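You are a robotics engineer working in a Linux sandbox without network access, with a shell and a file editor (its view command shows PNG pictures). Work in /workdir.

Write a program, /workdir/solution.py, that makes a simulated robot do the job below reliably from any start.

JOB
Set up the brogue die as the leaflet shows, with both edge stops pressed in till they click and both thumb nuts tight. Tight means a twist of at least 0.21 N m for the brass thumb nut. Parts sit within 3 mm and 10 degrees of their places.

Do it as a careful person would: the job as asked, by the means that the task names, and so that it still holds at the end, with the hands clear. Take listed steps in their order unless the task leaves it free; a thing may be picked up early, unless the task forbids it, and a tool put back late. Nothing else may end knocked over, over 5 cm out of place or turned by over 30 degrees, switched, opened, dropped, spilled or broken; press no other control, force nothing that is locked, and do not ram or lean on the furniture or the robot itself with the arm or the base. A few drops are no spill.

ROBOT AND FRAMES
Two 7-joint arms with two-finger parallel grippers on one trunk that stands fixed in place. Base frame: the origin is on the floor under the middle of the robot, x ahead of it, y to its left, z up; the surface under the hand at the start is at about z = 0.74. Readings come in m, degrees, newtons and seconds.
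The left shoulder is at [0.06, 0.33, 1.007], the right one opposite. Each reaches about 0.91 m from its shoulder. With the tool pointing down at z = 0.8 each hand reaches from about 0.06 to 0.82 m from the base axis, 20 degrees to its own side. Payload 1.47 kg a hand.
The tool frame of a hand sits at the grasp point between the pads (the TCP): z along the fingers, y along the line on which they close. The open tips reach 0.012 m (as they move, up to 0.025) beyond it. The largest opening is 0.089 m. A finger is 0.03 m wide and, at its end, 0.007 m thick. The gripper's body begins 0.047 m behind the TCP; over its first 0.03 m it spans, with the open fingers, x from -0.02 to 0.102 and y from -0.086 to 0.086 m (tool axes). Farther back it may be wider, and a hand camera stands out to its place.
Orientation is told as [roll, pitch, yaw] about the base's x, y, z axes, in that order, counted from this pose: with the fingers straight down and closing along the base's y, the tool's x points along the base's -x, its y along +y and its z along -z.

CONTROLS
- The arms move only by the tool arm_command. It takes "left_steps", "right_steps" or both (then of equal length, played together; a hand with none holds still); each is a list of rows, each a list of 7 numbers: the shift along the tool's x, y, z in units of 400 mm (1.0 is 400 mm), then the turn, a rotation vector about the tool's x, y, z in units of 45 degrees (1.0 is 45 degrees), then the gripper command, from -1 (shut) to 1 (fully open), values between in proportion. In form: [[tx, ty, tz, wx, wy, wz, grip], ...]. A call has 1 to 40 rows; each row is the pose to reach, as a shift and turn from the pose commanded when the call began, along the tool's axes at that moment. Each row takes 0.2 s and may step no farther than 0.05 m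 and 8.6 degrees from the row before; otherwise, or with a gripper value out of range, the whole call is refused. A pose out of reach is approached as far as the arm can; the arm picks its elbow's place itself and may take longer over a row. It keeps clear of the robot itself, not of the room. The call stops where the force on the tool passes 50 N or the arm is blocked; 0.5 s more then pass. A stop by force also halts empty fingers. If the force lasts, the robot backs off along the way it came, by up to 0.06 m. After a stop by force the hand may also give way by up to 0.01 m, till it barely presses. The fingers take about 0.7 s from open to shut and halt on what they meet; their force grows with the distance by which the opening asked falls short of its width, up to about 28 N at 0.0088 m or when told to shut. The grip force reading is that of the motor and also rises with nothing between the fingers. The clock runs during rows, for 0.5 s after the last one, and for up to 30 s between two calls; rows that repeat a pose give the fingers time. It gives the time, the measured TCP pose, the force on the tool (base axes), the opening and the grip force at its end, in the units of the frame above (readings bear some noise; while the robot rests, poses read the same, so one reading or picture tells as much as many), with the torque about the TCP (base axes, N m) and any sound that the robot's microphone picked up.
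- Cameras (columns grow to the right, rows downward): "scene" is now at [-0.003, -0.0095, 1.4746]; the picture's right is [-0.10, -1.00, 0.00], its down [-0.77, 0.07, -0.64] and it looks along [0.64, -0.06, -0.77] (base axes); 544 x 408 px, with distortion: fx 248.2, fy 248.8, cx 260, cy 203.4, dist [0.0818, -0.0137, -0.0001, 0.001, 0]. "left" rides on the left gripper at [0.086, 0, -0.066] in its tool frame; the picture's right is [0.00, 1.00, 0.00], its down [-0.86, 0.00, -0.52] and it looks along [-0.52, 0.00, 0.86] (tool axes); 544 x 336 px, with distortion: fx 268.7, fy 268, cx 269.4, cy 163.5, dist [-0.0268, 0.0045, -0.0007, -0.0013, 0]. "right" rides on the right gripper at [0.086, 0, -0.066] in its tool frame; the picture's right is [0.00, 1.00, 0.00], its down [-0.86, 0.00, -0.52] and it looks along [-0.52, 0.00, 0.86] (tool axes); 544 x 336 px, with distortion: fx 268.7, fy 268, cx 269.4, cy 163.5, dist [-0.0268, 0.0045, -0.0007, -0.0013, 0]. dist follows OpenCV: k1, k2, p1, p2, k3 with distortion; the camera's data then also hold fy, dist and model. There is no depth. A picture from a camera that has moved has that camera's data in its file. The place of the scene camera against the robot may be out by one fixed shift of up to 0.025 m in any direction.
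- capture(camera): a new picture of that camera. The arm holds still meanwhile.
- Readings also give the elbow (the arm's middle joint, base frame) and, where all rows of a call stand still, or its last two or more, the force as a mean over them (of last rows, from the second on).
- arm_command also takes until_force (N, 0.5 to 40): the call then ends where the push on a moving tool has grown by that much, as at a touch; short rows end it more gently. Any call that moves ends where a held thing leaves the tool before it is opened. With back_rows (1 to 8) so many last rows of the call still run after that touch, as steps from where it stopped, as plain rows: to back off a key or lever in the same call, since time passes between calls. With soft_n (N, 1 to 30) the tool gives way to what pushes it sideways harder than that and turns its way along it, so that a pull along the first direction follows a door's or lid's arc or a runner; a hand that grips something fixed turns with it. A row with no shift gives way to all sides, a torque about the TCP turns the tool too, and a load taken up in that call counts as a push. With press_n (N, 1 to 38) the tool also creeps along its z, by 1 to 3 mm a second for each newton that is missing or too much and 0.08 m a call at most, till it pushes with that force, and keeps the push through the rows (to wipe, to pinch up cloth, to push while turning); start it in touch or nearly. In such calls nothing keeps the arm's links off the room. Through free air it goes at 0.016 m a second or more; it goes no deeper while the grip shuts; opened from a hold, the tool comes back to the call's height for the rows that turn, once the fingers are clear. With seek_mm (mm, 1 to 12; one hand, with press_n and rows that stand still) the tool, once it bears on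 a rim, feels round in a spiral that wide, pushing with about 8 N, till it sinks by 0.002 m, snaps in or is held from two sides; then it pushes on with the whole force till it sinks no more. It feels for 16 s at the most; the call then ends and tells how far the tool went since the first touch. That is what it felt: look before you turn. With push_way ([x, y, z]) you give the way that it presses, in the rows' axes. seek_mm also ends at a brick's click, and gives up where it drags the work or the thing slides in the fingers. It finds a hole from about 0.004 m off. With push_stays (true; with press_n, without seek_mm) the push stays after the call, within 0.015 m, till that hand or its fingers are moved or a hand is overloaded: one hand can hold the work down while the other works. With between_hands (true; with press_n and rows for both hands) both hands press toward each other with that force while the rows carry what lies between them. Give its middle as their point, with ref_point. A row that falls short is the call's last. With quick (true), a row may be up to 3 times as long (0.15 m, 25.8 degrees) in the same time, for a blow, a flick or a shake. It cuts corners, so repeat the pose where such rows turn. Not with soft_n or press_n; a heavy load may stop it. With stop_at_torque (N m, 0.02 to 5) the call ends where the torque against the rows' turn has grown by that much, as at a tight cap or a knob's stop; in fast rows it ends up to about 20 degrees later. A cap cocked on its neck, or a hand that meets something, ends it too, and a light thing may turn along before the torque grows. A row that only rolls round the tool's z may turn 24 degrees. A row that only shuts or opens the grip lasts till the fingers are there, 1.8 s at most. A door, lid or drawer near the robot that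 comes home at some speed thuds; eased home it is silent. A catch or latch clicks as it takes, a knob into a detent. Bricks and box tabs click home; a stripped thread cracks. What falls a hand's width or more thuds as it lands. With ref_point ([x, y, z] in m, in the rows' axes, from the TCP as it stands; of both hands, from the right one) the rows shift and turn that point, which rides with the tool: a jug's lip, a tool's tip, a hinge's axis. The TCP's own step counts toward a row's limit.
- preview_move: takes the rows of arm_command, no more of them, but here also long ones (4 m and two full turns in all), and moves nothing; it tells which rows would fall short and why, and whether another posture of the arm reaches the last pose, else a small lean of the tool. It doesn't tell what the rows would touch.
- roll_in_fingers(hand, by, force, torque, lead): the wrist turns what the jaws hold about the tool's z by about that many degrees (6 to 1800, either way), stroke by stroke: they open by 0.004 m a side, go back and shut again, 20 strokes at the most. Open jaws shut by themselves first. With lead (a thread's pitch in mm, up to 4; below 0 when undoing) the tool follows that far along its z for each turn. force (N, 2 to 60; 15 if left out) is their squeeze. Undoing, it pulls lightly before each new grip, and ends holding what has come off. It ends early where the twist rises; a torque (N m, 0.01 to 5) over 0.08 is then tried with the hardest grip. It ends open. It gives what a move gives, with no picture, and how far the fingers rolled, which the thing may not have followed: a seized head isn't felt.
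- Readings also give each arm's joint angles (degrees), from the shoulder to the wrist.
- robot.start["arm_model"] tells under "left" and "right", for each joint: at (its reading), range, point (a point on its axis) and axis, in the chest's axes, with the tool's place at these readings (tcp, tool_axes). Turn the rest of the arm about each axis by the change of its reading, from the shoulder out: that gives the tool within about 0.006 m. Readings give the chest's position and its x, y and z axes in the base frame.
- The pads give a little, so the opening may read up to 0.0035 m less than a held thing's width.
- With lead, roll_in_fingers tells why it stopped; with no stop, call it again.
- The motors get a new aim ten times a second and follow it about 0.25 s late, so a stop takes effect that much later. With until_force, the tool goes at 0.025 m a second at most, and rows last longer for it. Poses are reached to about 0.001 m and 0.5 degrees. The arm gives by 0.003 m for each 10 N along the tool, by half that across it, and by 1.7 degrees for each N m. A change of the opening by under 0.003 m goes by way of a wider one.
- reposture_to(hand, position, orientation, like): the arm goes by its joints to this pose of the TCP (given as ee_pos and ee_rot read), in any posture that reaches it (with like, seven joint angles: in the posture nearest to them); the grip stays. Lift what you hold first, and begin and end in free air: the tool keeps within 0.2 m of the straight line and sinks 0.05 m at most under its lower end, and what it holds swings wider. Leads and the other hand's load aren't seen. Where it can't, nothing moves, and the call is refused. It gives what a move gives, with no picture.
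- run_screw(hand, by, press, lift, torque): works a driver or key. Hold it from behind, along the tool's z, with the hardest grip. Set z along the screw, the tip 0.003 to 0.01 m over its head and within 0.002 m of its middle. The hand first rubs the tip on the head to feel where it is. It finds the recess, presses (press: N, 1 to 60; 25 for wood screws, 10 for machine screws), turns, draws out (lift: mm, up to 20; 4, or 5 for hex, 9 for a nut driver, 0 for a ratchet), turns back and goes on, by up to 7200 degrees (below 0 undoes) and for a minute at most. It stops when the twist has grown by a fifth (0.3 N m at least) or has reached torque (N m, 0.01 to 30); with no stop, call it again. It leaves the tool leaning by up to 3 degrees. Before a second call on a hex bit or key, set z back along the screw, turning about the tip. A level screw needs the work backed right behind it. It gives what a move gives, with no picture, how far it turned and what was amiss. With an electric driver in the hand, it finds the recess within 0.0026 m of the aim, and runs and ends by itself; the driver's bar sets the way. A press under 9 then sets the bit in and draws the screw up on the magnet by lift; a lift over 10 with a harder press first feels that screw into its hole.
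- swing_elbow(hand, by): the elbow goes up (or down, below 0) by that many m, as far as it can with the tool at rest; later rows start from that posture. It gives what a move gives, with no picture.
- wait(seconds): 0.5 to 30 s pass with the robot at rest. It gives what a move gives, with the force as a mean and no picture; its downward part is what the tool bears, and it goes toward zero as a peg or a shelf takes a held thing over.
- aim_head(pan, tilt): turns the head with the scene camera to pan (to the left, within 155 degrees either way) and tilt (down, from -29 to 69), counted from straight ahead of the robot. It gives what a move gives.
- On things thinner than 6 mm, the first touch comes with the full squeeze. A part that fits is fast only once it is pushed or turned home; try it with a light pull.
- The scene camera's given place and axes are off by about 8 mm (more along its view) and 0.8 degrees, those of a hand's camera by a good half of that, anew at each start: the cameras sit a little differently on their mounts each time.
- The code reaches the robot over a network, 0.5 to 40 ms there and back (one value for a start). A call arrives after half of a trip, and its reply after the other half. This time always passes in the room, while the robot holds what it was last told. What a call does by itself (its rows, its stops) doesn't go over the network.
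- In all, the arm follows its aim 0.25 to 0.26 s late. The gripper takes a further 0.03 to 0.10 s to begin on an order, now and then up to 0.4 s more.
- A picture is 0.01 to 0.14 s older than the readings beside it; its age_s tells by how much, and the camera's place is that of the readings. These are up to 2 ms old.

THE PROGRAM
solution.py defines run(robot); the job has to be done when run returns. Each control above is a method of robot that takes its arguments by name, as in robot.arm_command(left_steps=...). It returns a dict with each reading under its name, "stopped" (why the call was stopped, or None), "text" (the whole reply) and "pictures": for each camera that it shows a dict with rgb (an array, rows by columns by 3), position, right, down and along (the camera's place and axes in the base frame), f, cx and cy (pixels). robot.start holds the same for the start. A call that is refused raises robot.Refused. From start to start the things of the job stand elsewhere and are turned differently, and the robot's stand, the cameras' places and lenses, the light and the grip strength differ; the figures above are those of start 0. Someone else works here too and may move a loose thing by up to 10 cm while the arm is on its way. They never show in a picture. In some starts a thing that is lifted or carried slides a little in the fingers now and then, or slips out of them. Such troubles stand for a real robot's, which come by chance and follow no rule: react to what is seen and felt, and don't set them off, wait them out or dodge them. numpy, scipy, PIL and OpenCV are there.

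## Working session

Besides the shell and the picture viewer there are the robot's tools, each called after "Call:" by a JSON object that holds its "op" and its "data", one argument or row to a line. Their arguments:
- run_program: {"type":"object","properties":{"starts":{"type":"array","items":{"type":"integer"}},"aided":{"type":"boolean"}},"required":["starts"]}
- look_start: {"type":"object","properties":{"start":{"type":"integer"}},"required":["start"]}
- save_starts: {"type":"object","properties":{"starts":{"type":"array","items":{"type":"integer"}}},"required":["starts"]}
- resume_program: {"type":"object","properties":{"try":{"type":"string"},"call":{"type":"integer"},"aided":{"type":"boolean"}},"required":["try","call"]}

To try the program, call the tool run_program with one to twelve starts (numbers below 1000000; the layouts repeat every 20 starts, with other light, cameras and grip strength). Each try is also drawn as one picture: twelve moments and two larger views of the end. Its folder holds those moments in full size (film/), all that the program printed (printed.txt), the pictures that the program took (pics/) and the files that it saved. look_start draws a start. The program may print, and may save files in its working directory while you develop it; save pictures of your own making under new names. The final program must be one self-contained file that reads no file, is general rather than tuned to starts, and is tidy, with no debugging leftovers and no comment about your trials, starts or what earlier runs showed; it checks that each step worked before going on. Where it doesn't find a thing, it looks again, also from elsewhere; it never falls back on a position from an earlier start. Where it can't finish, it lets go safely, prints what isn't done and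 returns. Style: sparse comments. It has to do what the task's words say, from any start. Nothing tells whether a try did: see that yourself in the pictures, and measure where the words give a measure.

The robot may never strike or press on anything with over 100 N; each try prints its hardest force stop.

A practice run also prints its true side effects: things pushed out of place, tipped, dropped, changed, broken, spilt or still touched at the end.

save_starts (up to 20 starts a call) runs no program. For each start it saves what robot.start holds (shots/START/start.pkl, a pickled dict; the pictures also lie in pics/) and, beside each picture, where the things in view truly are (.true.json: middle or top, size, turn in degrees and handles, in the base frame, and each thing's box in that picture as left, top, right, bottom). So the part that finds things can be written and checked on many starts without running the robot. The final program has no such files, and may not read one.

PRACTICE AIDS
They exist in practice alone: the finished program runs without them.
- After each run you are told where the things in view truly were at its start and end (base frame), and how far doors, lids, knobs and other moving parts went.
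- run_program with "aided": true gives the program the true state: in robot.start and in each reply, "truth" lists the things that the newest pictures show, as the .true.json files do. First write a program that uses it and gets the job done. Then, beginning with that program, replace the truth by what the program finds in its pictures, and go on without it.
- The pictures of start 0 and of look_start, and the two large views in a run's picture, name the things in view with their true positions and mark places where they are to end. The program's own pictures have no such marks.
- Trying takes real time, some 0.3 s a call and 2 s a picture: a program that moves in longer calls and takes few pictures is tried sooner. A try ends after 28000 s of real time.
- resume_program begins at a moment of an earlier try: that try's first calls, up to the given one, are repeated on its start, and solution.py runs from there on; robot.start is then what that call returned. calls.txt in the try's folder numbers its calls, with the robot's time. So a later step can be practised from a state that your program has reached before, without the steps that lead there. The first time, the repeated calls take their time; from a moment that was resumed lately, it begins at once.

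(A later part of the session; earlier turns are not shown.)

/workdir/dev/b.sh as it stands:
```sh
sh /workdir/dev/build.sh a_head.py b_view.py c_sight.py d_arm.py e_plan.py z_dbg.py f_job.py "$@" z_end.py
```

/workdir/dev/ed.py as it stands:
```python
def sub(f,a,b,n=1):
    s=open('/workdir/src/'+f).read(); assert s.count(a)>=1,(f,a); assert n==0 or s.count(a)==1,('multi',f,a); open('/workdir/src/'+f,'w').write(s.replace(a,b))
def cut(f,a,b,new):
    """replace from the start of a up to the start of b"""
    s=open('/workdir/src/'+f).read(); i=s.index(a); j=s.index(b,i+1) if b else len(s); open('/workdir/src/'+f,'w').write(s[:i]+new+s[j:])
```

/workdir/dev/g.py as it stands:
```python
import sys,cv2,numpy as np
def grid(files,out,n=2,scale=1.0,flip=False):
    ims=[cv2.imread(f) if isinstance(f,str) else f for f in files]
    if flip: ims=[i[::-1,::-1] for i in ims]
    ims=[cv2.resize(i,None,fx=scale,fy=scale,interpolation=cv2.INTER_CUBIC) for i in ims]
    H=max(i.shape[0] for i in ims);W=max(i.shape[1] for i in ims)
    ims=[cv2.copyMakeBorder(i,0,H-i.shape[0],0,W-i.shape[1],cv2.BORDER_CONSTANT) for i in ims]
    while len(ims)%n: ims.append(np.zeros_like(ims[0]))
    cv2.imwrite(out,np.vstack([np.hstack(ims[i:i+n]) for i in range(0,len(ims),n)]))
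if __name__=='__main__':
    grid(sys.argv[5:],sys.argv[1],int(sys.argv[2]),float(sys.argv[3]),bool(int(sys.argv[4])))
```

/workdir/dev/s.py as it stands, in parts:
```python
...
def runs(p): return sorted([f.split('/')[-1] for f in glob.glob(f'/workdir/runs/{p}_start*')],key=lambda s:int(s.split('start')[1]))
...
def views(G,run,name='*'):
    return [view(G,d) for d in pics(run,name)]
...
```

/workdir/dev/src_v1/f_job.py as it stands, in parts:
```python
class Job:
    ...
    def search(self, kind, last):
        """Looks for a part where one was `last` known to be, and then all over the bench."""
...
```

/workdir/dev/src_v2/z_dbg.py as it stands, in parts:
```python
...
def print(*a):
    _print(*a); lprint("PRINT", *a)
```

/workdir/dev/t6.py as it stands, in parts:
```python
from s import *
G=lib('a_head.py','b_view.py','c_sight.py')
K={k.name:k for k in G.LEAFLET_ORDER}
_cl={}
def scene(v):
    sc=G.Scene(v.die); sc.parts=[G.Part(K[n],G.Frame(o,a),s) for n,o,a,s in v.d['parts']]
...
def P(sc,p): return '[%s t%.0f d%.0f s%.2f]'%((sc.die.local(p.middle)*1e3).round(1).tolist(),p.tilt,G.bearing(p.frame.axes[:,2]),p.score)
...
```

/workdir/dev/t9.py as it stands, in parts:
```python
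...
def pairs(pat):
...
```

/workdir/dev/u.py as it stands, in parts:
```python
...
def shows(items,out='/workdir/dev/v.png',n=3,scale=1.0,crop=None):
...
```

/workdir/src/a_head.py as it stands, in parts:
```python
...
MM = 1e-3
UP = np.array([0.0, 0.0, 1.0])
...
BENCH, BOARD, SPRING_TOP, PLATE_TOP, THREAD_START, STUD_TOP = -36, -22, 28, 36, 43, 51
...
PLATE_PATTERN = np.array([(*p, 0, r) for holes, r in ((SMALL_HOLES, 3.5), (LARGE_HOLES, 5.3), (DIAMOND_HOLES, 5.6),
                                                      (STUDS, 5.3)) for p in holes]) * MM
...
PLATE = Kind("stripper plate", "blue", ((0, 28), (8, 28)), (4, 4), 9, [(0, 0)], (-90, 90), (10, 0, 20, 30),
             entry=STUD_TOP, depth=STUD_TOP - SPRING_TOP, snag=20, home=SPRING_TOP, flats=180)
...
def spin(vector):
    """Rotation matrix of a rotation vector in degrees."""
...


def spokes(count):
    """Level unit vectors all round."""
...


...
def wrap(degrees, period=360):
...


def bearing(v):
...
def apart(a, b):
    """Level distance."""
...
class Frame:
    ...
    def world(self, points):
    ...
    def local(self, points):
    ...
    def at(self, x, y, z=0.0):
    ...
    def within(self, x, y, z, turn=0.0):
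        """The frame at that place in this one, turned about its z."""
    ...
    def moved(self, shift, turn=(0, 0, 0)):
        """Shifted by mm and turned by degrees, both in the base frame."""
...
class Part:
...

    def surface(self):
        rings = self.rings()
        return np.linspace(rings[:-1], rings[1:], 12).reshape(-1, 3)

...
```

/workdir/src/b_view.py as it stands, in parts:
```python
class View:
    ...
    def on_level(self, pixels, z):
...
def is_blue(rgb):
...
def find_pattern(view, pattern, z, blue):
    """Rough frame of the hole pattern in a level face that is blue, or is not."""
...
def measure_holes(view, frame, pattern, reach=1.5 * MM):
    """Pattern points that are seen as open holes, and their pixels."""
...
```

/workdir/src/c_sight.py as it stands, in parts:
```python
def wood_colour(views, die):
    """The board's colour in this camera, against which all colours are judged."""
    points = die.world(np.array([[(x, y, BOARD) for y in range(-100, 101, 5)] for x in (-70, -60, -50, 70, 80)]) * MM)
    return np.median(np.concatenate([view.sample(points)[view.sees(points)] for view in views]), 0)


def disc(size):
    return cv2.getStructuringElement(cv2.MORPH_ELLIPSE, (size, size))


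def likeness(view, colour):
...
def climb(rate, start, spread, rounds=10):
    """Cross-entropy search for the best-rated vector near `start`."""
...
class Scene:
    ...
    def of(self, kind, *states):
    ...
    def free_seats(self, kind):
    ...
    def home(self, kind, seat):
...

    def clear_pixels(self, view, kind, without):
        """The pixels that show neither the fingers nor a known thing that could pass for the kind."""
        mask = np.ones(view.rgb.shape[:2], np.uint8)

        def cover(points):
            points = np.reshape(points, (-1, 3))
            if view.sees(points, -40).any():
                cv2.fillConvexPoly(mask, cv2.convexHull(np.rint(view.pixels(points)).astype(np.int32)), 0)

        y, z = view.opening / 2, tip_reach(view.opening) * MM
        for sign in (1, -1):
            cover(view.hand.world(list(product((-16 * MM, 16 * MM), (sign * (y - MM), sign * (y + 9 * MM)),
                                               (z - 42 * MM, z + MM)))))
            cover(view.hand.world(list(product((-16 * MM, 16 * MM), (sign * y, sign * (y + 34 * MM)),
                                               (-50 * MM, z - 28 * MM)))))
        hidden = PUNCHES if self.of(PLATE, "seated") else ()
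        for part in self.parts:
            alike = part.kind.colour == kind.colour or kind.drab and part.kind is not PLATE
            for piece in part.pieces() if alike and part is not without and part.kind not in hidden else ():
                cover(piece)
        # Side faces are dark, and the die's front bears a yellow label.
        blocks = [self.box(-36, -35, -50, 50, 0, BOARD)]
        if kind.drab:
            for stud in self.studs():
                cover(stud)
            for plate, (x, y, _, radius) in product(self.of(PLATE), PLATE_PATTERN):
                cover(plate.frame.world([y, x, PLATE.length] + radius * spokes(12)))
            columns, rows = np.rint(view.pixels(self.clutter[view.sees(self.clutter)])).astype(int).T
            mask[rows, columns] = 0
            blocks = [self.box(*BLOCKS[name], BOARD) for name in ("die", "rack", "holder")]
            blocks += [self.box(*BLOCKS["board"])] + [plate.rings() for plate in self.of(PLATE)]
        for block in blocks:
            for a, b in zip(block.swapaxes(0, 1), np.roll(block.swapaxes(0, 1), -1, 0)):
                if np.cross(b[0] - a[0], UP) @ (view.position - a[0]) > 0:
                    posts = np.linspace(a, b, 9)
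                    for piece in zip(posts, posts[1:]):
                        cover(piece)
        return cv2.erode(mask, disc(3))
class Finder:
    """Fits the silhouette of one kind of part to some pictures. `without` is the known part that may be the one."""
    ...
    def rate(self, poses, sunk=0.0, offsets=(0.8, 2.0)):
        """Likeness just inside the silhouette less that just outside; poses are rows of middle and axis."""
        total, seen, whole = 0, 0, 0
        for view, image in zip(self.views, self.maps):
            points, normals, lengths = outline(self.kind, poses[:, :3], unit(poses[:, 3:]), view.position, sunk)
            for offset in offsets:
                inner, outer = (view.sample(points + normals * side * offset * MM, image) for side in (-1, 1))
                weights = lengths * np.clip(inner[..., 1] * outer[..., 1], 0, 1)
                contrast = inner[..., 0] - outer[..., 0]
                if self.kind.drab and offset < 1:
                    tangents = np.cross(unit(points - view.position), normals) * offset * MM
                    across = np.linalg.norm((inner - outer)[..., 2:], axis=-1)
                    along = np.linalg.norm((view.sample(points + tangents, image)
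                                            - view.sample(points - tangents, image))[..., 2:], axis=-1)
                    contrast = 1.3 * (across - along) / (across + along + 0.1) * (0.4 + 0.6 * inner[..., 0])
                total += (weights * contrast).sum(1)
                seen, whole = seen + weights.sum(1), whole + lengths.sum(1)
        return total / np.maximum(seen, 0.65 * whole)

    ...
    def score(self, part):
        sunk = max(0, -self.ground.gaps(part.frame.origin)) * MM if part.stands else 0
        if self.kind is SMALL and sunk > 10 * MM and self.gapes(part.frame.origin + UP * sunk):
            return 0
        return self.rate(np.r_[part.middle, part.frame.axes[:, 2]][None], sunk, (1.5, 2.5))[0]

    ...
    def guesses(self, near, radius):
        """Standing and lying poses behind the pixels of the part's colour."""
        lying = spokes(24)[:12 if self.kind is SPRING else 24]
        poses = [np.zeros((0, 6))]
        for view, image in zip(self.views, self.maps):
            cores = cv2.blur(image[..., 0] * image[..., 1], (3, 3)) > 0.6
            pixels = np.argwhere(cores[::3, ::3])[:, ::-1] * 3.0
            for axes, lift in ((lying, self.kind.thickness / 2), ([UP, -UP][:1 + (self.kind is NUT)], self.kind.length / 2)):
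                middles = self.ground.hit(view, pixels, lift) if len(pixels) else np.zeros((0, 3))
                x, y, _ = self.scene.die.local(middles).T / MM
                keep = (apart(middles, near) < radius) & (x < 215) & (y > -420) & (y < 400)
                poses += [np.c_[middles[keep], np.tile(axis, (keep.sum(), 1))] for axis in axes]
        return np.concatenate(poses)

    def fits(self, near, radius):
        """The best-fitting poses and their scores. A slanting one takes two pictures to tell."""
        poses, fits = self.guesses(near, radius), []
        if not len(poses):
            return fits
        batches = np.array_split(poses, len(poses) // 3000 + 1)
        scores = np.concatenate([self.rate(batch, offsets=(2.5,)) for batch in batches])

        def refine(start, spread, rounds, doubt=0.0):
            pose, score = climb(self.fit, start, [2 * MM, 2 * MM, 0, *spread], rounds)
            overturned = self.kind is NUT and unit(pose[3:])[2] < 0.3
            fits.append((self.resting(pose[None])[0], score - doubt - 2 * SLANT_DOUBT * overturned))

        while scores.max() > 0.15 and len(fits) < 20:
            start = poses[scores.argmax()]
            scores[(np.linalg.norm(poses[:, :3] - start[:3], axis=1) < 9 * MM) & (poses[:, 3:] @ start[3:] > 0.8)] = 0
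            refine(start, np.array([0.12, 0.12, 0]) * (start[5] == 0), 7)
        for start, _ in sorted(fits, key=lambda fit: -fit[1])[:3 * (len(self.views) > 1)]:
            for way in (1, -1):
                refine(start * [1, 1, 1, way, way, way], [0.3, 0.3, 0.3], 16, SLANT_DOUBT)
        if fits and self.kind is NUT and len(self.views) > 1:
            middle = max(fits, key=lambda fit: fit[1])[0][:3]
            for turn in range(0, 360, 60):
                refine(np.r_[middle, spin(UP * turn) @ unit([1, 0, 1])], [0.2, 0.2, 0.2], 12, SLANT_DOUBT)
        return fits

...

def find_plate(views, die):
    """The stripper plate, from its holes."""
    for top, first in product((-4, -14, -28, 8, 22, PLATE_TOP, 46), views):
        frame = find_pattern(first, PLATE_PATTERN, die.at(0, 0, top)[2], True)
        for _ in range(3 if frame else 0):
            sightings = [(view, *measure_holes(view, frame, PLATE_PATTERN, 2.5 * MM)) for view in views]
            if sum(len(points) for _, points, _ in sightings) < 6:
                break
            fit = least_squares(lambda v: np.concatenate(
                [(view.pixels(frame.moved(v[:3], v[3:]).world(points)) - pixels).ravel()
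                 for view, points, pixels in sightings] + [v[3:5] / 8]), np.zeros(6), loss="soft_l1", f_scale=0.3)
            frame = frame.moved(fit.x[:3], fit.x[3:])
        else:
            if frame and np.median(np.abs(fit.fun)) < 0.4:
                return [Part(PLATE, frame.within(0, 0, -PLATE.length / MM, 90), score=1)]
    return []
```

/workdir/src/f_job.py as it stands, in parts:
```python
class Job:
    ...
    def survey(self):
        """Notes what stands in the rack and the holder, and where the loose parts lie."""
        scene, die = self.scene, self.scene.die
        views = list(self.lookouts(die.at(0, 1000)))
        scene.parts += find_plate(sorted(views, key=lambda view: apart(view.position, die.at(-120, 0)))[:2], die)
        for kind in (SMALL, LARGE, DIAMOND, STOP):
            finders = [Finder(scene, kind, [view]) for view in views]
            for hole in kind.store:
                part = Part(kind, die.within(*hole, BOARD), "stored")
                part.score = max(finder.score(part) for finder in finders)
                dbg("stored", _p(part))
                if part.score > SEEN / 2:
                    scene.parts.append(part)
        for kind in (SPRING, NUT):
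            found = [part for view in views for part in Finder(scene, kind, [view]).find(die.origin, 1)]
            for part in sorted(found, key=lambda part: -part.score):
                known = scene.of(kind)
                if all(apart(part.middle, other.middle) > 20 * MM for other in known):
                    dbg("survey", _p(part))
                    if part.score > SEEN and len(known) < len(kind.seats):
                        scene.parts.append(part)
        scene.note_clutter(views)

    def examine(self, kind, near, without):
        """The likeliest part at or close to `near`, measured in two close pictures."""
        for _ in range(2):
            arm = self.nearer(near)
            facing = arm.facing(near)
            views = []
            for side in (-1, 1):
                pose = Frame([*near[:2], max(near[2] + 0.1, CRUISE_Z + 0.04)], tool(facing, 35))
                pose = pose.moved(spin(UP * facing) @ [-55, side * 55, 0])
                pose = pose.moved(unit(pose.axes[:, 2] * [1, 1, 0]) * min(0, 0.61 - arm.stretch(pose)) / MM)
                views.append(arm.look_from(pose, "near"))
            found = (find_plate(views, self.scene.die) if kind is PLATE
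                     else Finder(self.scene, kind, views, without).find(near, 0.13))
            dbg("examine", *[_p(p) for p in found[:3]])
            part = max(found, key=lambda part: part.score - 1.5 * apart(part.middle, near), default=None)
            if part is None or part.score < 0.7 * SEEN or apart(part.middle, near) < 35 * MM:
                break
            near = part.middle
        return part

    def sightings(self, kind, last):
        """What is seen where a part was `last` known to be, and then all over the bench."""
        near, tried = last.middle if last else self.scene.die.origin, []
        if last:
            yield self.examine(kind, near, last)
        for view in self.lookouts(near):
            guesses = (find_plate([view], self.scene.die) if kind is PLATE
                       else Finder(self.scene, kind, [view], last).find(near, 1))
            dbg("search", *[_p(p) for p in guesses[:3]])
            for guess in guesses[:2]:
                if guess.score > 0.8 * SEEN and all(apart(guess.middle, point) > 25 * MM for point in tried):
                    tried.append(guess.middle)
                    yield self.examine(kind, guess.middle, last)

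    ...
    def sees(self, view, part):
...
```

```bash
cd /workdir/runs; c() { sed -n "$2p" $1/log.txt | grep -vE "^    [0-9]+ [lr] (-1|[0-9][0-9]) " | sed -E 's/ q[-0-9,]+//; s/ e [-0-9.,]+ a[0-9.]+//' | cut -c1-200; }; c 019_start59 409,433; echo; c 019_start45 244,345 | grep -E "#|PRINT|pic|force"; cd ../dev; python -c "
from u import *
import re
def ns(r,a,b):
    L=open('/workdir/runs/%s/log.txt'%r).read().split('\n')[a:b]
    return [(r,int(m[1])) for l in L for m in [re.search(r'pic (\d+) near',l)] if m]
a=ns('019_start59',409,433); b=ns('019_start45',244,345); print(a,b)
shows([a[0],a[1],a[3],b[0],b[-4],b[-2]],n=3)
"
```

```text
PRINT diamond punch: let go for practice; looking again
    318 l 2 t676 p 679.0,120.9,867.9 h-57 l10 F 0.0,0.3,-0.7 T0.01 w14.8/15.5  
    319 l 7 t678 p 678.9,120.6,898.5 h-57 l10 F -0.1,0.3,-1.0 T-0.03 w14.8/15.5  
    320 l 9 t680 p 597.8,104.3,885.4 h-17 l35 F -0.1,0.1,0.5 T0.01 w88.9/89.0  
    pic 044 near
    322 l 6 t682 p 629.6,208.6,884.4 h-17 l35 F 0.9,-0.1,-0.2 T0.00 w88.9/89.0  
    pic 045 near
  # examine diamond[0.0,88.0,10.0 tilt0 dir0 s0.54 seated] diamond[4.7,148.1,-13.2 tilt105 dir-24 s0.47 loose] diamond[-13.5,156.2,-11.3 tilt90 dir157 s0.34 loose]
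  # PART diamond[4.7,148.1,-13.2 tilt105 dir-24 s0.47 loose] (0, 88)
  # plan shift left cost 55 h75 l0 -> h0 l0 [-210.  160.  -36.] open 53.0 8 True
    326 l 3 t695 p 689.4,134.7,820.9 h75 l0 F -0.1,-0.5,0.4 T0.03 w52.9/53.0  
    327 l 9 t698 p 689.8,134.9,786.7 h75 l0 F -1.0,0.6,-0.4 T-0.01 w52.9/53.0 until=8 
    328 l 2 t699 p 689.3,134.1,787.3 h75 l0 F -0.8,-0.9,2.4 T0.00 w0.0/0.0  
    329 l 2 t700 p 689.6,135.6,787.2 h75 l-0 F -0.5,0.9,2.9 T0.03 w52.8/53.0  
    330 l 7 t702 p 690.1,135.1,818.2 h75 l-0 F 0.7,0.5,-1.0 T0.00 w52.8/53.0  
PRINT diamond punch: the fingers did not shut on it; looking again
    332 l 3 t708 p 619.5,82.5,884.6 h-19 l35 F 0.1,0.1,-1.0 T0.04 w88.8/89.0  
    pic 046 near
    334 l 6 t710 p 654.8,185.2,884.7 h-19 l35 F 1.0,-0.1,-0.3 T-0.04 w88.8/89.0  
    pic 047 near
  # examine diamond[26.7,140.3,-16.5 tilt90 dir-0 s0.64 loose] diamond[0.0,88.0,10.0 tilt0 dir0 s0.36 seated] diamond[42.8,142.3,-16.5 tilt90 dir-179 s0.27 loose]
  # PART diamond[26.7,140.3,-16.5 tilt90 dir-0 s0.64 loose] (0, 88)
PRINT Stopped: a diamond punch lies where it cannot be gripped. Not done: diamond punch, edge stop, spring, stripper plate, thumb nut, tightening the thumb nuts.

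PRINT small punch: let go for practice; looking again
    pic 028 near
    pic 029 near
  # examine small[-0.4,188.5,10.5 tilt0 dir0 s0.36 loose] small[-2.9,64.9,4.2 tilt90 dir59 s0.32 loose] small[-1.8,123.0,24.5 tilt0 dir0 s0.30 loose]
    pic 030 scan
  # search small[157.6,-114.7,-31.8 tilt90 dir87 s0.56 loose] small[192.0,181.5,-31.8 tilt90 dir-0 s0.55 loose] small[155.5,-14.8,-31.8 tilt90 dir89 s0.54 loose]
    pic 031 near
    pic 032 near
  # examine small[111.1,-50.6,-17.8 tilt90 dir92 s0.48 loose] small[111.5,-30.7,-17.8 tilt90 dir93 s0.42 loose] small[111.8,-0.5,-17.8 tilt90 dir92 s0.41 loose]
    pic 033 near
    pic 034 near
  # examine small[110.5,-50.5,-17.8 tilt90 dir-94 s0.45 loose] small[110.2,47.1,-17.8 tilt90 dir93 s0.45 loose] small[110.6,0.4,-17.8 tilt90 dir93 s0.42 loose]
    pic 035 near
    pic 036 near
  # examine small[160.3,174.1,-11.4 tilt8 dir-82 s0.31 loose] small[180.3,181.0,-31.8 tilt90 dir-176 s0.30 loose] small[119.8,72.8,2.5 tilt0 dir0 s0.26 loose]
    pic 037 scan
  # search small[-13.9,46.3,24.5 tilt0 dir0 s0.73 loose] small[-1.8,67.2,24.5 tilt0 dir0 s0.68 loose] small[-0.0,22.0,10.0 tilt0 dir0 s0.64 loose]
    pic 038 near
    pic 039 near
  # examine small[109.3,50.2,-17.8 tilt90 dir-93 s0.48 loose] small[109.8,5.4,-17.8 tilt90 dir-93 s0.47 loose] small[109.9,24.5,-17.8 tilt90 dir92 s0.45 loose]
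    pic 040 near
    pic 041 near
  # examine small[109.1,35.5,-17.8 tilt90 dir93 s0.60 loose] small[0.0,66.0,10.0 tilt0 dir0 s0.43 loose] small[-13.0,44.9,24.5 tilt0 dir0 s0.41 loose]
  # PART small[109.1,35.5,-17.8 tilt90 dir93 s0.60 loose] (-13, 44)
  # plan shift left cost 71 h-15 l45 -> h70 l45 [-210.  160.  -36.] open 47.0 33 True
PRINT small punch: something is in the fingers' way; looking again
    pic 042 near
    pic 043 near
  # examine small[110.1,50.8,-17.8 tilt90 dir92 s0.48 loose] small[109.9,-47.6,-17.8 tilt90 dir92 s0.47 loose] small[2.4,85.2,4.2 tilt90 dir87 s0.47 loose]
  # PART small[110.1,50.8,-17.8 tilt90 dir92 s0.48 loose] (-13, 44)
  # plan shift left cost 74 h-45 l25 -> h70 l25 [-210.   80.  -36.] open 31.0 34 True
PRINT small punch: the fingers did not shut on it; looking again
    pic 044 near
    pic 045 near
  # examine small[110.4,-47.8,-17.8 tilt90 dir-93 s0.45 loose] small[2.6,93.8,4.2 tilt90 dir-89 s0.44 loose] small[156.6,-56.8,-31.8 tilt90 dir88 s0.41 loose]
    pic 046 scan
  # search small[-14.1,46.2,24.5 tilt0 dir0 s0.72 loose] small[-2.2,66.8,24.5 tilt0 dir0 s0.69 loose] small[159.7,-33.9,-31.8 tilt90 dir-93 s0.55 loose]
    pic 047 near
    pic 048 near
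  # examine small[109.4,1.3,-17.8 tilt90 dir93 s0.48 loose] small[109.7,22.5,-17.8 tilt90 dir-95 s0.42 loose] small[-1.2,105.5,4.2 tilt90 dir93 s0.40 loose]
    pic 049 near
    pic 050 near
  # examine small[108.9,35.5,-17.8 tilt90 dir93 s0.49 loose] small[0.0,66.0,10.0 tilt0 dir0 s0.42 loose] small[-13.1,44.9,24.5 tilt0 dir0 s0.40 loose]
    pic 051 scan
  # search small[-2.3,-67.8,24.5 tilt0 dir0 s0.69 loose] small[-10.8,128.1,4.2 tilt90 dir1 s0.65 loose] small[0.2,102.6,4.2 tilt90 dir92 s0.58 loose]
    pic 052 near
[('019_start59', 44), ('019_start59', 45), ('019_start59', 46), ('019_start59', 47)] [('019_start45', 28), ('019_start45', 29), ('019_start45', 31), ('019_start45', 32), ('019_start45', 33), ('019_start45', 34), ('019_start45', 35), ('019_start45', 36), ('019_start45', 38), ('019_start45', 39), ('019_start45', 40), ('019_start45', 41), ('019_start45', 42), ('019_start45', 43), ('019_start45', 44), ('019_start45', 45), ('019_start45', 47), ('019_start45', 48), ('019_start45', 49), ('019_start45', 50), ('019_start45', 52)]
```

View /workdir/dev/v.png

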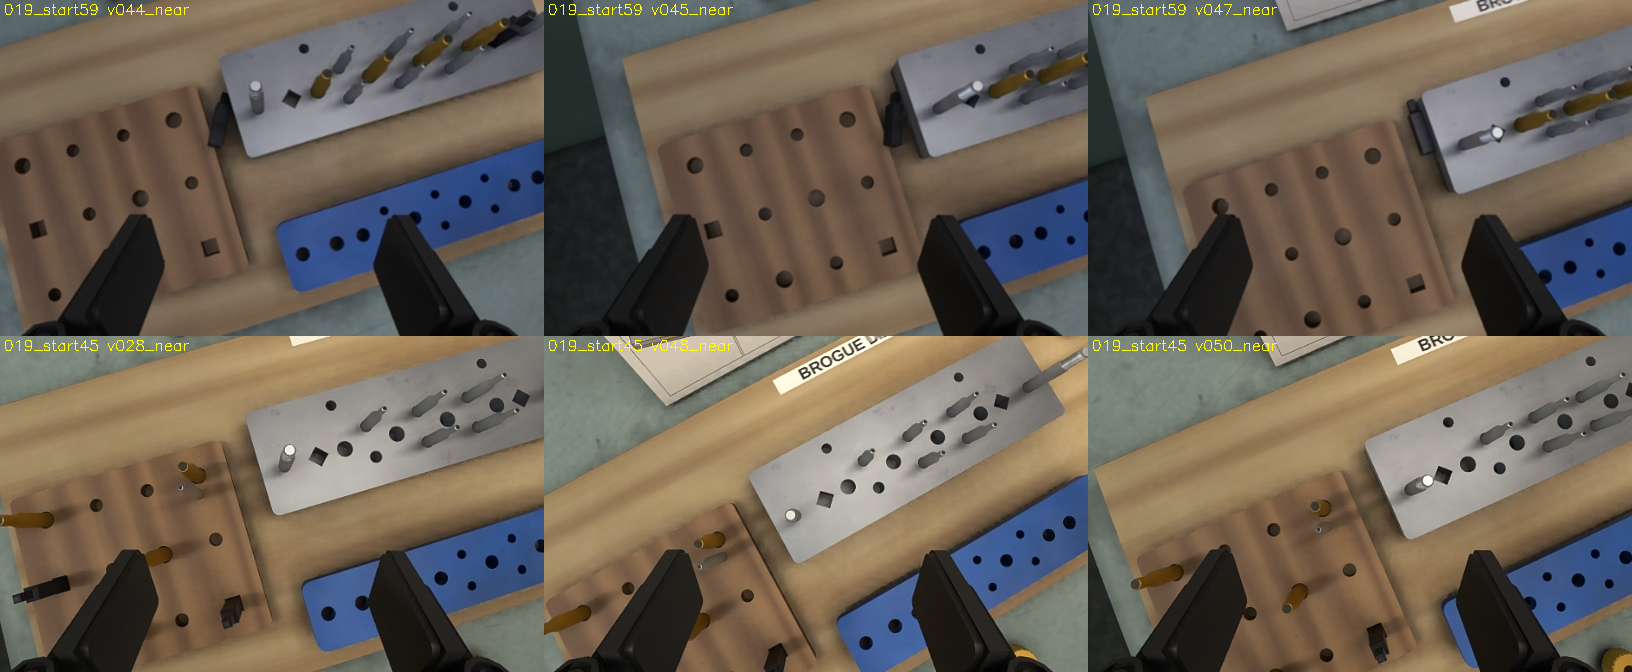

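```bash
cd /workdir/dev; rm -rf src_v3; cp -r ../src src_v3; cat > e1.py <<'EOF'
from ed import *
# ---- sight
sub('c_sight.py','''            for plate, (x, y, _, radius) in product(self.of(PLATE), PLATE_PATTERN):
                cover(plate.frame.world([y, x, PLATE.length] + radius * spokes(12)))
            columns, rows = np.rint(view.pixels(self.clutter[view.sees(self.clutter)])).astype(int).T
            mask[rows, columns] = 0
''','''            for plate, (x, y, _, radius) in product(self.of(PLATE), PLATE_PATTERN):
                cover(plate.frame.world([y, x, PLATE.length] + radius * spokes(12)))
''')
sub('c_sight.py','''    def clear_pixels(self, view, kind, without):
''','''    def uncluttered_pixels(self, view):
        mask = np.ones(view.rgb.shape[:2], np.uint8)
        columns, rows = np.rint(view.pixels(self.clutter[view.sees(self.clutter)])).astype(int).T
        mask[rows, columns] = 0
        return cv2.erode(mask, disc(3))

    def clear_pixels(self, view, kind, without):
''')
sub('c_sight.py','''                     for view in views]

    def rate(self, poses, sunk=0.0, offsets=(0.8, 2.0)):
''','''                     for view in views]
        self.search_maps = [image.copy() for image in self.maps]
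        for view, image in zip(views, self.search_maps) if kind.drab else ():
            image[..., 1] *= scene.uncluttered_pixels(view)

    def rate(self, poses, offsets=(0.8, 2.0), sunk=0.0, maps=None):
''')
sub('c_sight.py','''        for view, image in zip(self.views, self.maps):
            points, normals''','''        for view, image in zip(self.views, maps or self.search_maps):
            points, normals''')
sub('c_sight.py','[None], sunk, (1.5, 2.5))[0]','[None], (1.5, 2.5), sunk, self.maps)[0]')
sub('c_sight.py','''        for view, image in zip(self.views, self.maps):
            cores''','''        for view, image in zip(self.views, self.search_maps):
            cores''')
sub('c_sight.py','self.rate(batch, offsets=(2.5,))','self.rate(batch, (2.5,))')
sub('c_sight.py','(x < 215) & (y > -420)','(x < 195) & (y > -420)')
cut('c_sight.py','def find_plate(',None,'''def plate_by_holes(views, face):
    """The plate, fitted to the holes round where they would be in that top face."""
    for _ in range(3):
        sightings = [(view, *measure_holes(view, face, PLATE_PATTERN, 2.5 * MM)) for view in views]
        if sum(len(points) for _, points, _ in sightings) < 6:
            return None
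        fit = least_squares(lambda v: np.concatenate(
            [(view.pixels(face.moved(v[:3], v[3:]).world(points)) - pixels).ravel()
             for view, points, pixels in sightings] + [v[3:5] / 8]), np.zeros(6), loss="soft_l1", f_scale=0.3)
        face = face.moved(fit.x[:3], fit.x[3:])
    return Part(PLATE, face.within(0, 0, -PLATE.length / MM, 90), score=1) if np.median(np.abs(fit.fun)) < 0.4 else None


def plate_by_silhouette(scene, views):
    """The plate at any slant, fitted to the largest blue patch."""
    patches, clear = [], [scene.clear_pixels(view, PLATE, None) for view in views]
    for view in views:
        blue = is_blue(cv2.GaussianBlur(view.rgb, (0, 0), 0.8)).astype(np.uint8)
        rim = max(cv2.findContours(blue, cv2.RETR_EXTERNAL, cv2.CHAIN_APPROX_SIMPLE)[0], key=cv2.contourArea, default=None)
        if rim is None or cv2.contourArea(rim) < 1500:
            return None
        patches.append(cv2.fillConvexPoly(np.zeros_like(blue), cv2.convexHull(rim), 1))
    points = np.concatenate([view.on_level(np.argwhere(patch)[::20, ::-1], scene.die.origin[2])
                             for view, patch in zip(views, patches)])
    length = np.linalg.svd(points - points.mean(0), full_matrices=False)[2][0]
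    rough = Frame(points.mean(0), spin(UP * bearing(length)))

    def posed(v):
        return Part(PLATE, rough * Frame(v[:3] * MM, spin([0, *v[4:]]) @ spin([v[3], 0, 0])))

    def overlap(v):
        both = either = 0
        for view, patch, mask in zip(views, patches, clear):
            corners = np.rint(view.pixels(posed(v).surface(2)) * 16).astype(np.int32)
            drawn = cv2.fillConvexPoly(np.zeros_like(patch), cv2.convexHull(corners), 1, shift=4)
            both, either = both + cv2.countNonZero(drawn & patch & mask), either + cv2.countNonZero((drawn | patch) & mask)
        return both / either

    def rate(trials):
        return np.array([overlap(v) for v in trials])

    fits = [climb(rate, np.array([0, 0, 0, roll, 0, 0.0]), [25, 12, 15, 15, 6, 4], 14) for roll in (-60, -20, 20, 60)]
    best, score = climb(rate, max(fits, key=lambda fit: fit[1])[0], [4, 3, 4, 5, 2, 1], 20)
    part = posed(best)
    if part.tilt > 90:
        part.frame = part.frame * Frame(UP * PLATE.length, spin([180, 0, 0]))
    part.score = 2 * score - 1.1
    return part


def find_plate(scene, views):
    """The stripper plate: exactly where it lies about level, else roughly."""
    for top, view in product((-4, -14, -28, 8, 22, PLATE_TOP, 46), views):
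        face = find_pattern(view, PLATE_PATTERN, scene.die.at(0, 0, top)[2], True)
        plate = face and plate_by_holes(views, face)
        if plate:
            return [plate]
    rough = plate_by_silhouette(scene, views)
    if rough is None:
        return []
    return [rough.stands and plate_by_holes(views, rough.frame.within(0, 0, PLATE.length / MM, 90)) or rough]
''')
sub('a_head.py','''    def surface(self):
        rings = self.rings()
        return np.linspace(rings[:-1], rings[1:], 12).reshape(-1, 3)''','''    def surface(self, steps=12):
        rings = self.rings()
        return np.linspace(rings[:-1], rings[1:], steps).reshape(-1, 3)''')
sub('f_job.py','find_plate(sorted(views, key=lambda view: apart(view.position, die.at(-120, 0)))[:2], die)','find_plate(scene, sorted(views, key=lambda view: apart(view.position, die.at(-120, 0)))[:2])')
sub('f_job.py','find_plate(views, self.scene.die)','find_plate(self.scene, views)')
sub('f_job.py','find_plate([view], self.scene.die)','find_plate(self.scene, [view])')
EOF
python e1.py; cat > t14.py <<'EOF'
from t9 import *
def rep(R,ns):
    vs=[one(G,R,n) for n in ns]; sc=scene(vs[0]); t0=time.time(); p=G.plate_by_silhouette(sc,vs); t1=time.time()
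    T=[t for v in vs for t in v.d['truth'] or [] if 'plate' in t['name']]
    q=G.find_plate(sc,vs)
    print(R,ns,p and (P(sc,p),T and ((p.middle-T[0]['centre'])*1e3).round(1),'yaw %.1f'%G.wrap(p.frame.yaw,180),T and (T[0]['yaw'],T[0].get('tilt'))),'%.1fs'%(t1-t0),[P(sc,x) for x in q])
for ns in ((77,78),(79,),(80,),(81,),(83,),(85,)): rep('019_start47',ns)
for R,a,b,k,c in list(pairs('016'))+list(pairs('018')):
    if k=='stripper': rep(R,(a,b))
EOF
python t14.py; python t10.py 016 small diamond
```

```text
019_start47 (77, 78) ('[[-21.2, -13.2, 25.4] t59 d-180 s0.85]', array([ 0.5, -0. , -0.6]), 'yaw -89.8', (-90.0, 59)) 10.0s ['[[-21.2, -13.2, 25.4] t59 d-180 s0.85]']
019_start47 (79,) ('[[-20.5, -13.3, 20.7] t59 d-179 s0.85]', array([ 1.3, -0.2, -5.3]), 'yaw -89.9', (-90.0, 59)) 5.2s ['[[-20.5, -13.3, 20.7] t59 d-179 s0.85]']
019_start47 (80,) ('[[-21.2, -12.6, 16.8] t60 d179 s0.84]', array([ 0.6,  0.6, -9.2]), 'yaw -90.0', (-90.0, 59)) 5.4s ['[[-21.2, -12.6, 16.8] t60 d179 s0.84]']
019_start47 (81,) ('[[-21.0, -11.1, 25.0] t61 d179 s0.86]', array([ 0.8,  2. , -1. ]), 'yaw 89.3', (-90.0, 59)) 4.9s ['[[-21.0, -11.1, 25.0] t61 d179 s0.86]']
019_start47 (83,) ('[[-20.4, 4.3, -2.7] t56 d-178 s0.86]', array([  1.4,  17.5, -28.8]), 'yaw -89.8', (-90.0, 59)) 5.3s ['[[-20.4, 4.3, -2.7] t56 d-178 s0.86]']
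019_start47 (85,) ('[[-8.9, -2.3, 3.2] t46 d178 s0.88]', array([ 12.8,  10.9, -22.9]), 'yaw 89.5', (-90.0, 59)) 5.5s ['[[-8.9, -2.3, 3.2] t46 d178 s0.88]']
016_start21 sma 0.81(0.00) sma 0.68(0.00) sma 0.61(0.00) sma 0.54(0.00) sma 0.55(0.00) sma 0.58() dia 0.82() dia 0.77()
016_start24 sma 0.81(0.00) sma 0.81(0.00) sma 0.78(0.00) sma 0.57(0.00) sma 0.60(0.00) sma 0.61() dia 0.80() dia 0.74()
016_start28 sma 0.83(0.00) sma 0.89(0.00) sma 0.85(0.00) sma 0.64(0.00) sma 0.62(0.00) sma 0.68() dia 0.73() dia 0.75()
016_start29 sma 0.77(0.00) sma 0.73(0.00) sma 0.70(0.00) sma 0.50(0.00) sma 0.50(0.00) sma 0.55() dia 0.82() dia 0.87()
016_start36 sma 0.81(0.00) sma 0.83(0.00) sma 0.85(0.00) sma 0.62(0.00) sma 0.69(0.00) sma 0.64() dia 0.80() dia 0.75()
016_start38 sma 0.72(0.00) sma 0.73(0.00) sma 0.78(0.00) sma 0.52(0.00) sma 0.58(0.00) sma 0.54() dia 0.85() dia 0.85()Traceback (most recent call last):
  File "/workdir/dev/t14.py", line 9, in <module>
    if k=='stripper': rep(R,(a,b))
                      ~~~^^^^^^^^^
  File "/workdir/dev/t14.py", line 3, in rep
    vs=[one(G,R,n) for n in ns]; sc=scene(vs[0]); t0=time.time(); p=G.plate_by_silhouette(sc,vs); t1=time.time()
                                                                    ~~~~~~~~~~~~~~~~~~~~~^^^^^^^
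  File "lib", line 787, in plate_by_silhouette
  File "lib", line 452, in climb
  File "lib", line 785, in rate
  File "lib", line 782, in overlap
ZeroDivisionError: division by zero
```

```bash
cd /workdir/dev; cat > e2.py <<'EOF'
from ed import *
sub('c_sight.py','alike = part.kind.colour == kind.colour or kind.drab and part.kind is not PLATE','alike = part.kind is not PLATE and (kind.drab or part.kind.colour == kind.colour)')
sub('c_sight.py','''        both = either = 0
        for view, patch, mask in zip(views, patches, clear):
            corners = np.rint(view.pixels(posed(v).surface(2)) * 16).astype(np.int32)
            drawn = cv2.fillConvexPoly(np.zeros_like(patch), cv2.convexHull(corners), 1, shift=4)
            both, either = both + cv2.countNonZero(drawn & patch & mask), either + cv2.countNonZero((drawn | patch) & mask)
        return both / either
''','''        both, either, corners = 0, 1, posed(v).surface(2)
        for view, patch, mask in zip(views, patches, clear):
            hull = cv2.convexHull(np.rint(view.pixels(corners) * 16).astype(np.int32))
            drawn = cv2.fillConvexPoly(np.zeros_like(patch), hull, 1, shift=4)
            both += cv2.countNonZero(drawn & patch & mask)
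            either += cv2.countNonZero((drawn | patch) & mask)
        return both / either
''')
EOF
python e2.py; python t14.py 2>&1 | cut -c1-150 | sed -n '1p;7,14p'; cat > t15.py <<'EOF'
from t9 import *
for R in runs('016')+runs('019'):
    out={}
    for v in views(G,R,'check')[:12]:
        sc=scene(v); y=sc.die.local(v.position)[1]*1e3
        busy=[p for p in sc.parts if p.state=='loose' and p.kind.store]
        for kind in (G.LARGE,G.DIAMOND):
            F=G.Finder(sc,kind,[v],None)
            for s in sc.free_seats(kind):
                p=G.Part(kind,sc.home(kind,s))
                if v.sees(p.middle,30) and all(G.apart(p.middle,b.middle)>.004 for b in busy): out.setdefault(kind.name,[]).append(round(float(F.score(p)),2))
    print(R,{k:sorted(x)[-4:] for k,x in out.items()})
EOF
python t15.py
```

```text
019_start47 (77, 78) ('[[-21.3, -12.9, 25.6] t59 d-180 s0.86]', array([ 0.5,  0.3, -0.4]), 'yaw -89.8', (-90.0, 59)) 7.6s ['[[-21.3, -12.9, 25.6] t59 
016_start21 (45, 46) ('[[-119.8, 0.0, -9.1] t2 d-174 s0.88]', array([ 0.2,  0.1, -1.1]), 'yaw 89.9', (-90.0, 0)) 7.2s ['[[-120.0, 0.0, -7.8] t0 d1 s1.
016_start21 (48, 49) ('[[0.2, -0.1, 31.9] t3 d177 s0.86]', array([ 0.1, -0. , -0.1]), 'yaw -89.9', (-90.0, 0)) 7.3s ['[[-0.1, -0.7, 32.0] t0 d-152 s1.
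016_start24 (53, 54) ('[[-119.8, 0.4, -10.6] t4 d178 s0.87]', array([ 0. ,  0.9, -2.7]), 'yaw -89.8', (-90.0, 0)) 7.9s ['[[-120.0, 0.2, -8.0] t1 d173 
016_start24 (56, 57) ('[[0.1, 1.0, 31.3] t4 d179 s0.87]', array([-0.1,  0.6, -0.8]), 'yaw -89.8', (-90.0, 0)) 8.0s ['[[-0.1, 0.3, 32.0] t0 d-37 s1.00]
016_start28 (43, 44) ('[[-119.8, -0.4, -10.3] t3 d-175 s0.87]', array([-0.1, -0.5, -2.7]), 'yaw -90.0', (-90.0, 0)) 7.8s ['[[-119.9, -0.0, -7.8] t0 d1
016_start28 (46, 47) ('[[-0.0, 0.4, 30.8] t0 d144 s0.87]', array([ 0.7,  0.3, -1.6]), 'yaw 90.0', (-90.0, 0)) 8.0s ['[[-0.3, -0.1, 31.5] t0 d-31 s1.00
016_start36 (46, 47) ('[[-119.9, -0.3, -10.4] t6 d-175 s0.86]', array([-0.2, -0.1, -2.6]), 'yaw -89.8', (-90.0, 0)) 7.4s ['[[-119.8, 0.2, -7.4] t0 d-3
016_start36 (49, 50) ('[[1.0, -0.2, 30.6] t1 d-149 s0.87]', array([ 0.8,  0.1, -1.7]), 'yaw -89.9', (-90.0, 0)) 7.7s ['[[0.8, -0.2, 31.7] t0 d-13 s1.0
016_start21 {'large punch': [0.0, 0.0, 0.0, 0.0], 'diamond punch': [0.33, 0.33, 0.34, 0.36]}
016_start24 {'large punch': [0.0, 0.0, 0.0, 0.0], 'diamond punch': [0.33, 0.33, 0.35, 0.35]}
016_start28 {'large punch': [0.0, 0.0, 0.0, 0.0], 'diamond punch': [0.35, 0.35, 0.36, 0.38]}
016_start29 {'large punch': [0.0, 0.0, 0.0, 0.0], 'diamond punch': [0.35, 0.37, 0.37, 0.5]}
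016_start36 {'large punch': [0.0, 0.0, 0.0, 0.0], 'diamond punch': [0.34, 0.36, 0.37, 0.38]}
016_start38 {'large punch': [0.0, 0.0, 0.0, 0.0], 'diamond punch': [0.32, 0.33, 0.34, 0.37]}
019_start42 {'large punch': [0.0, 0.0, 0.0, 0.0], 'diamond punch': [0.37, 0.38, 0.38, 0.41]}
019_start45 {'large punch': [0.0, 0.0, 0.0, 0.0], 'diamond punch': [0.32, 0.32, 0.35, 0.36]}
019_start47 {'large punch': [0.0, 0.0, 0.0, 0.0], 'diamond punch': [0.36, 0.37, 0.38, 0.46]}
019_start50 {'large punch': [0.0, 0.0, 0.0, 0.0], 'diamond punch': [0.36, 0.36, 0.37, 0.38]}
019_start56 {'large punch': [0.0, 0.0, 0.0, 0.0], 'diamond punch': [0.29, 0.32, 0.34, 0.36]}
019_start59 {'large punch': [0.0, 0.0, 0.0, 0.0], 'diamond punch': [0.32, 0.33, 0.33, 0.37]}
```

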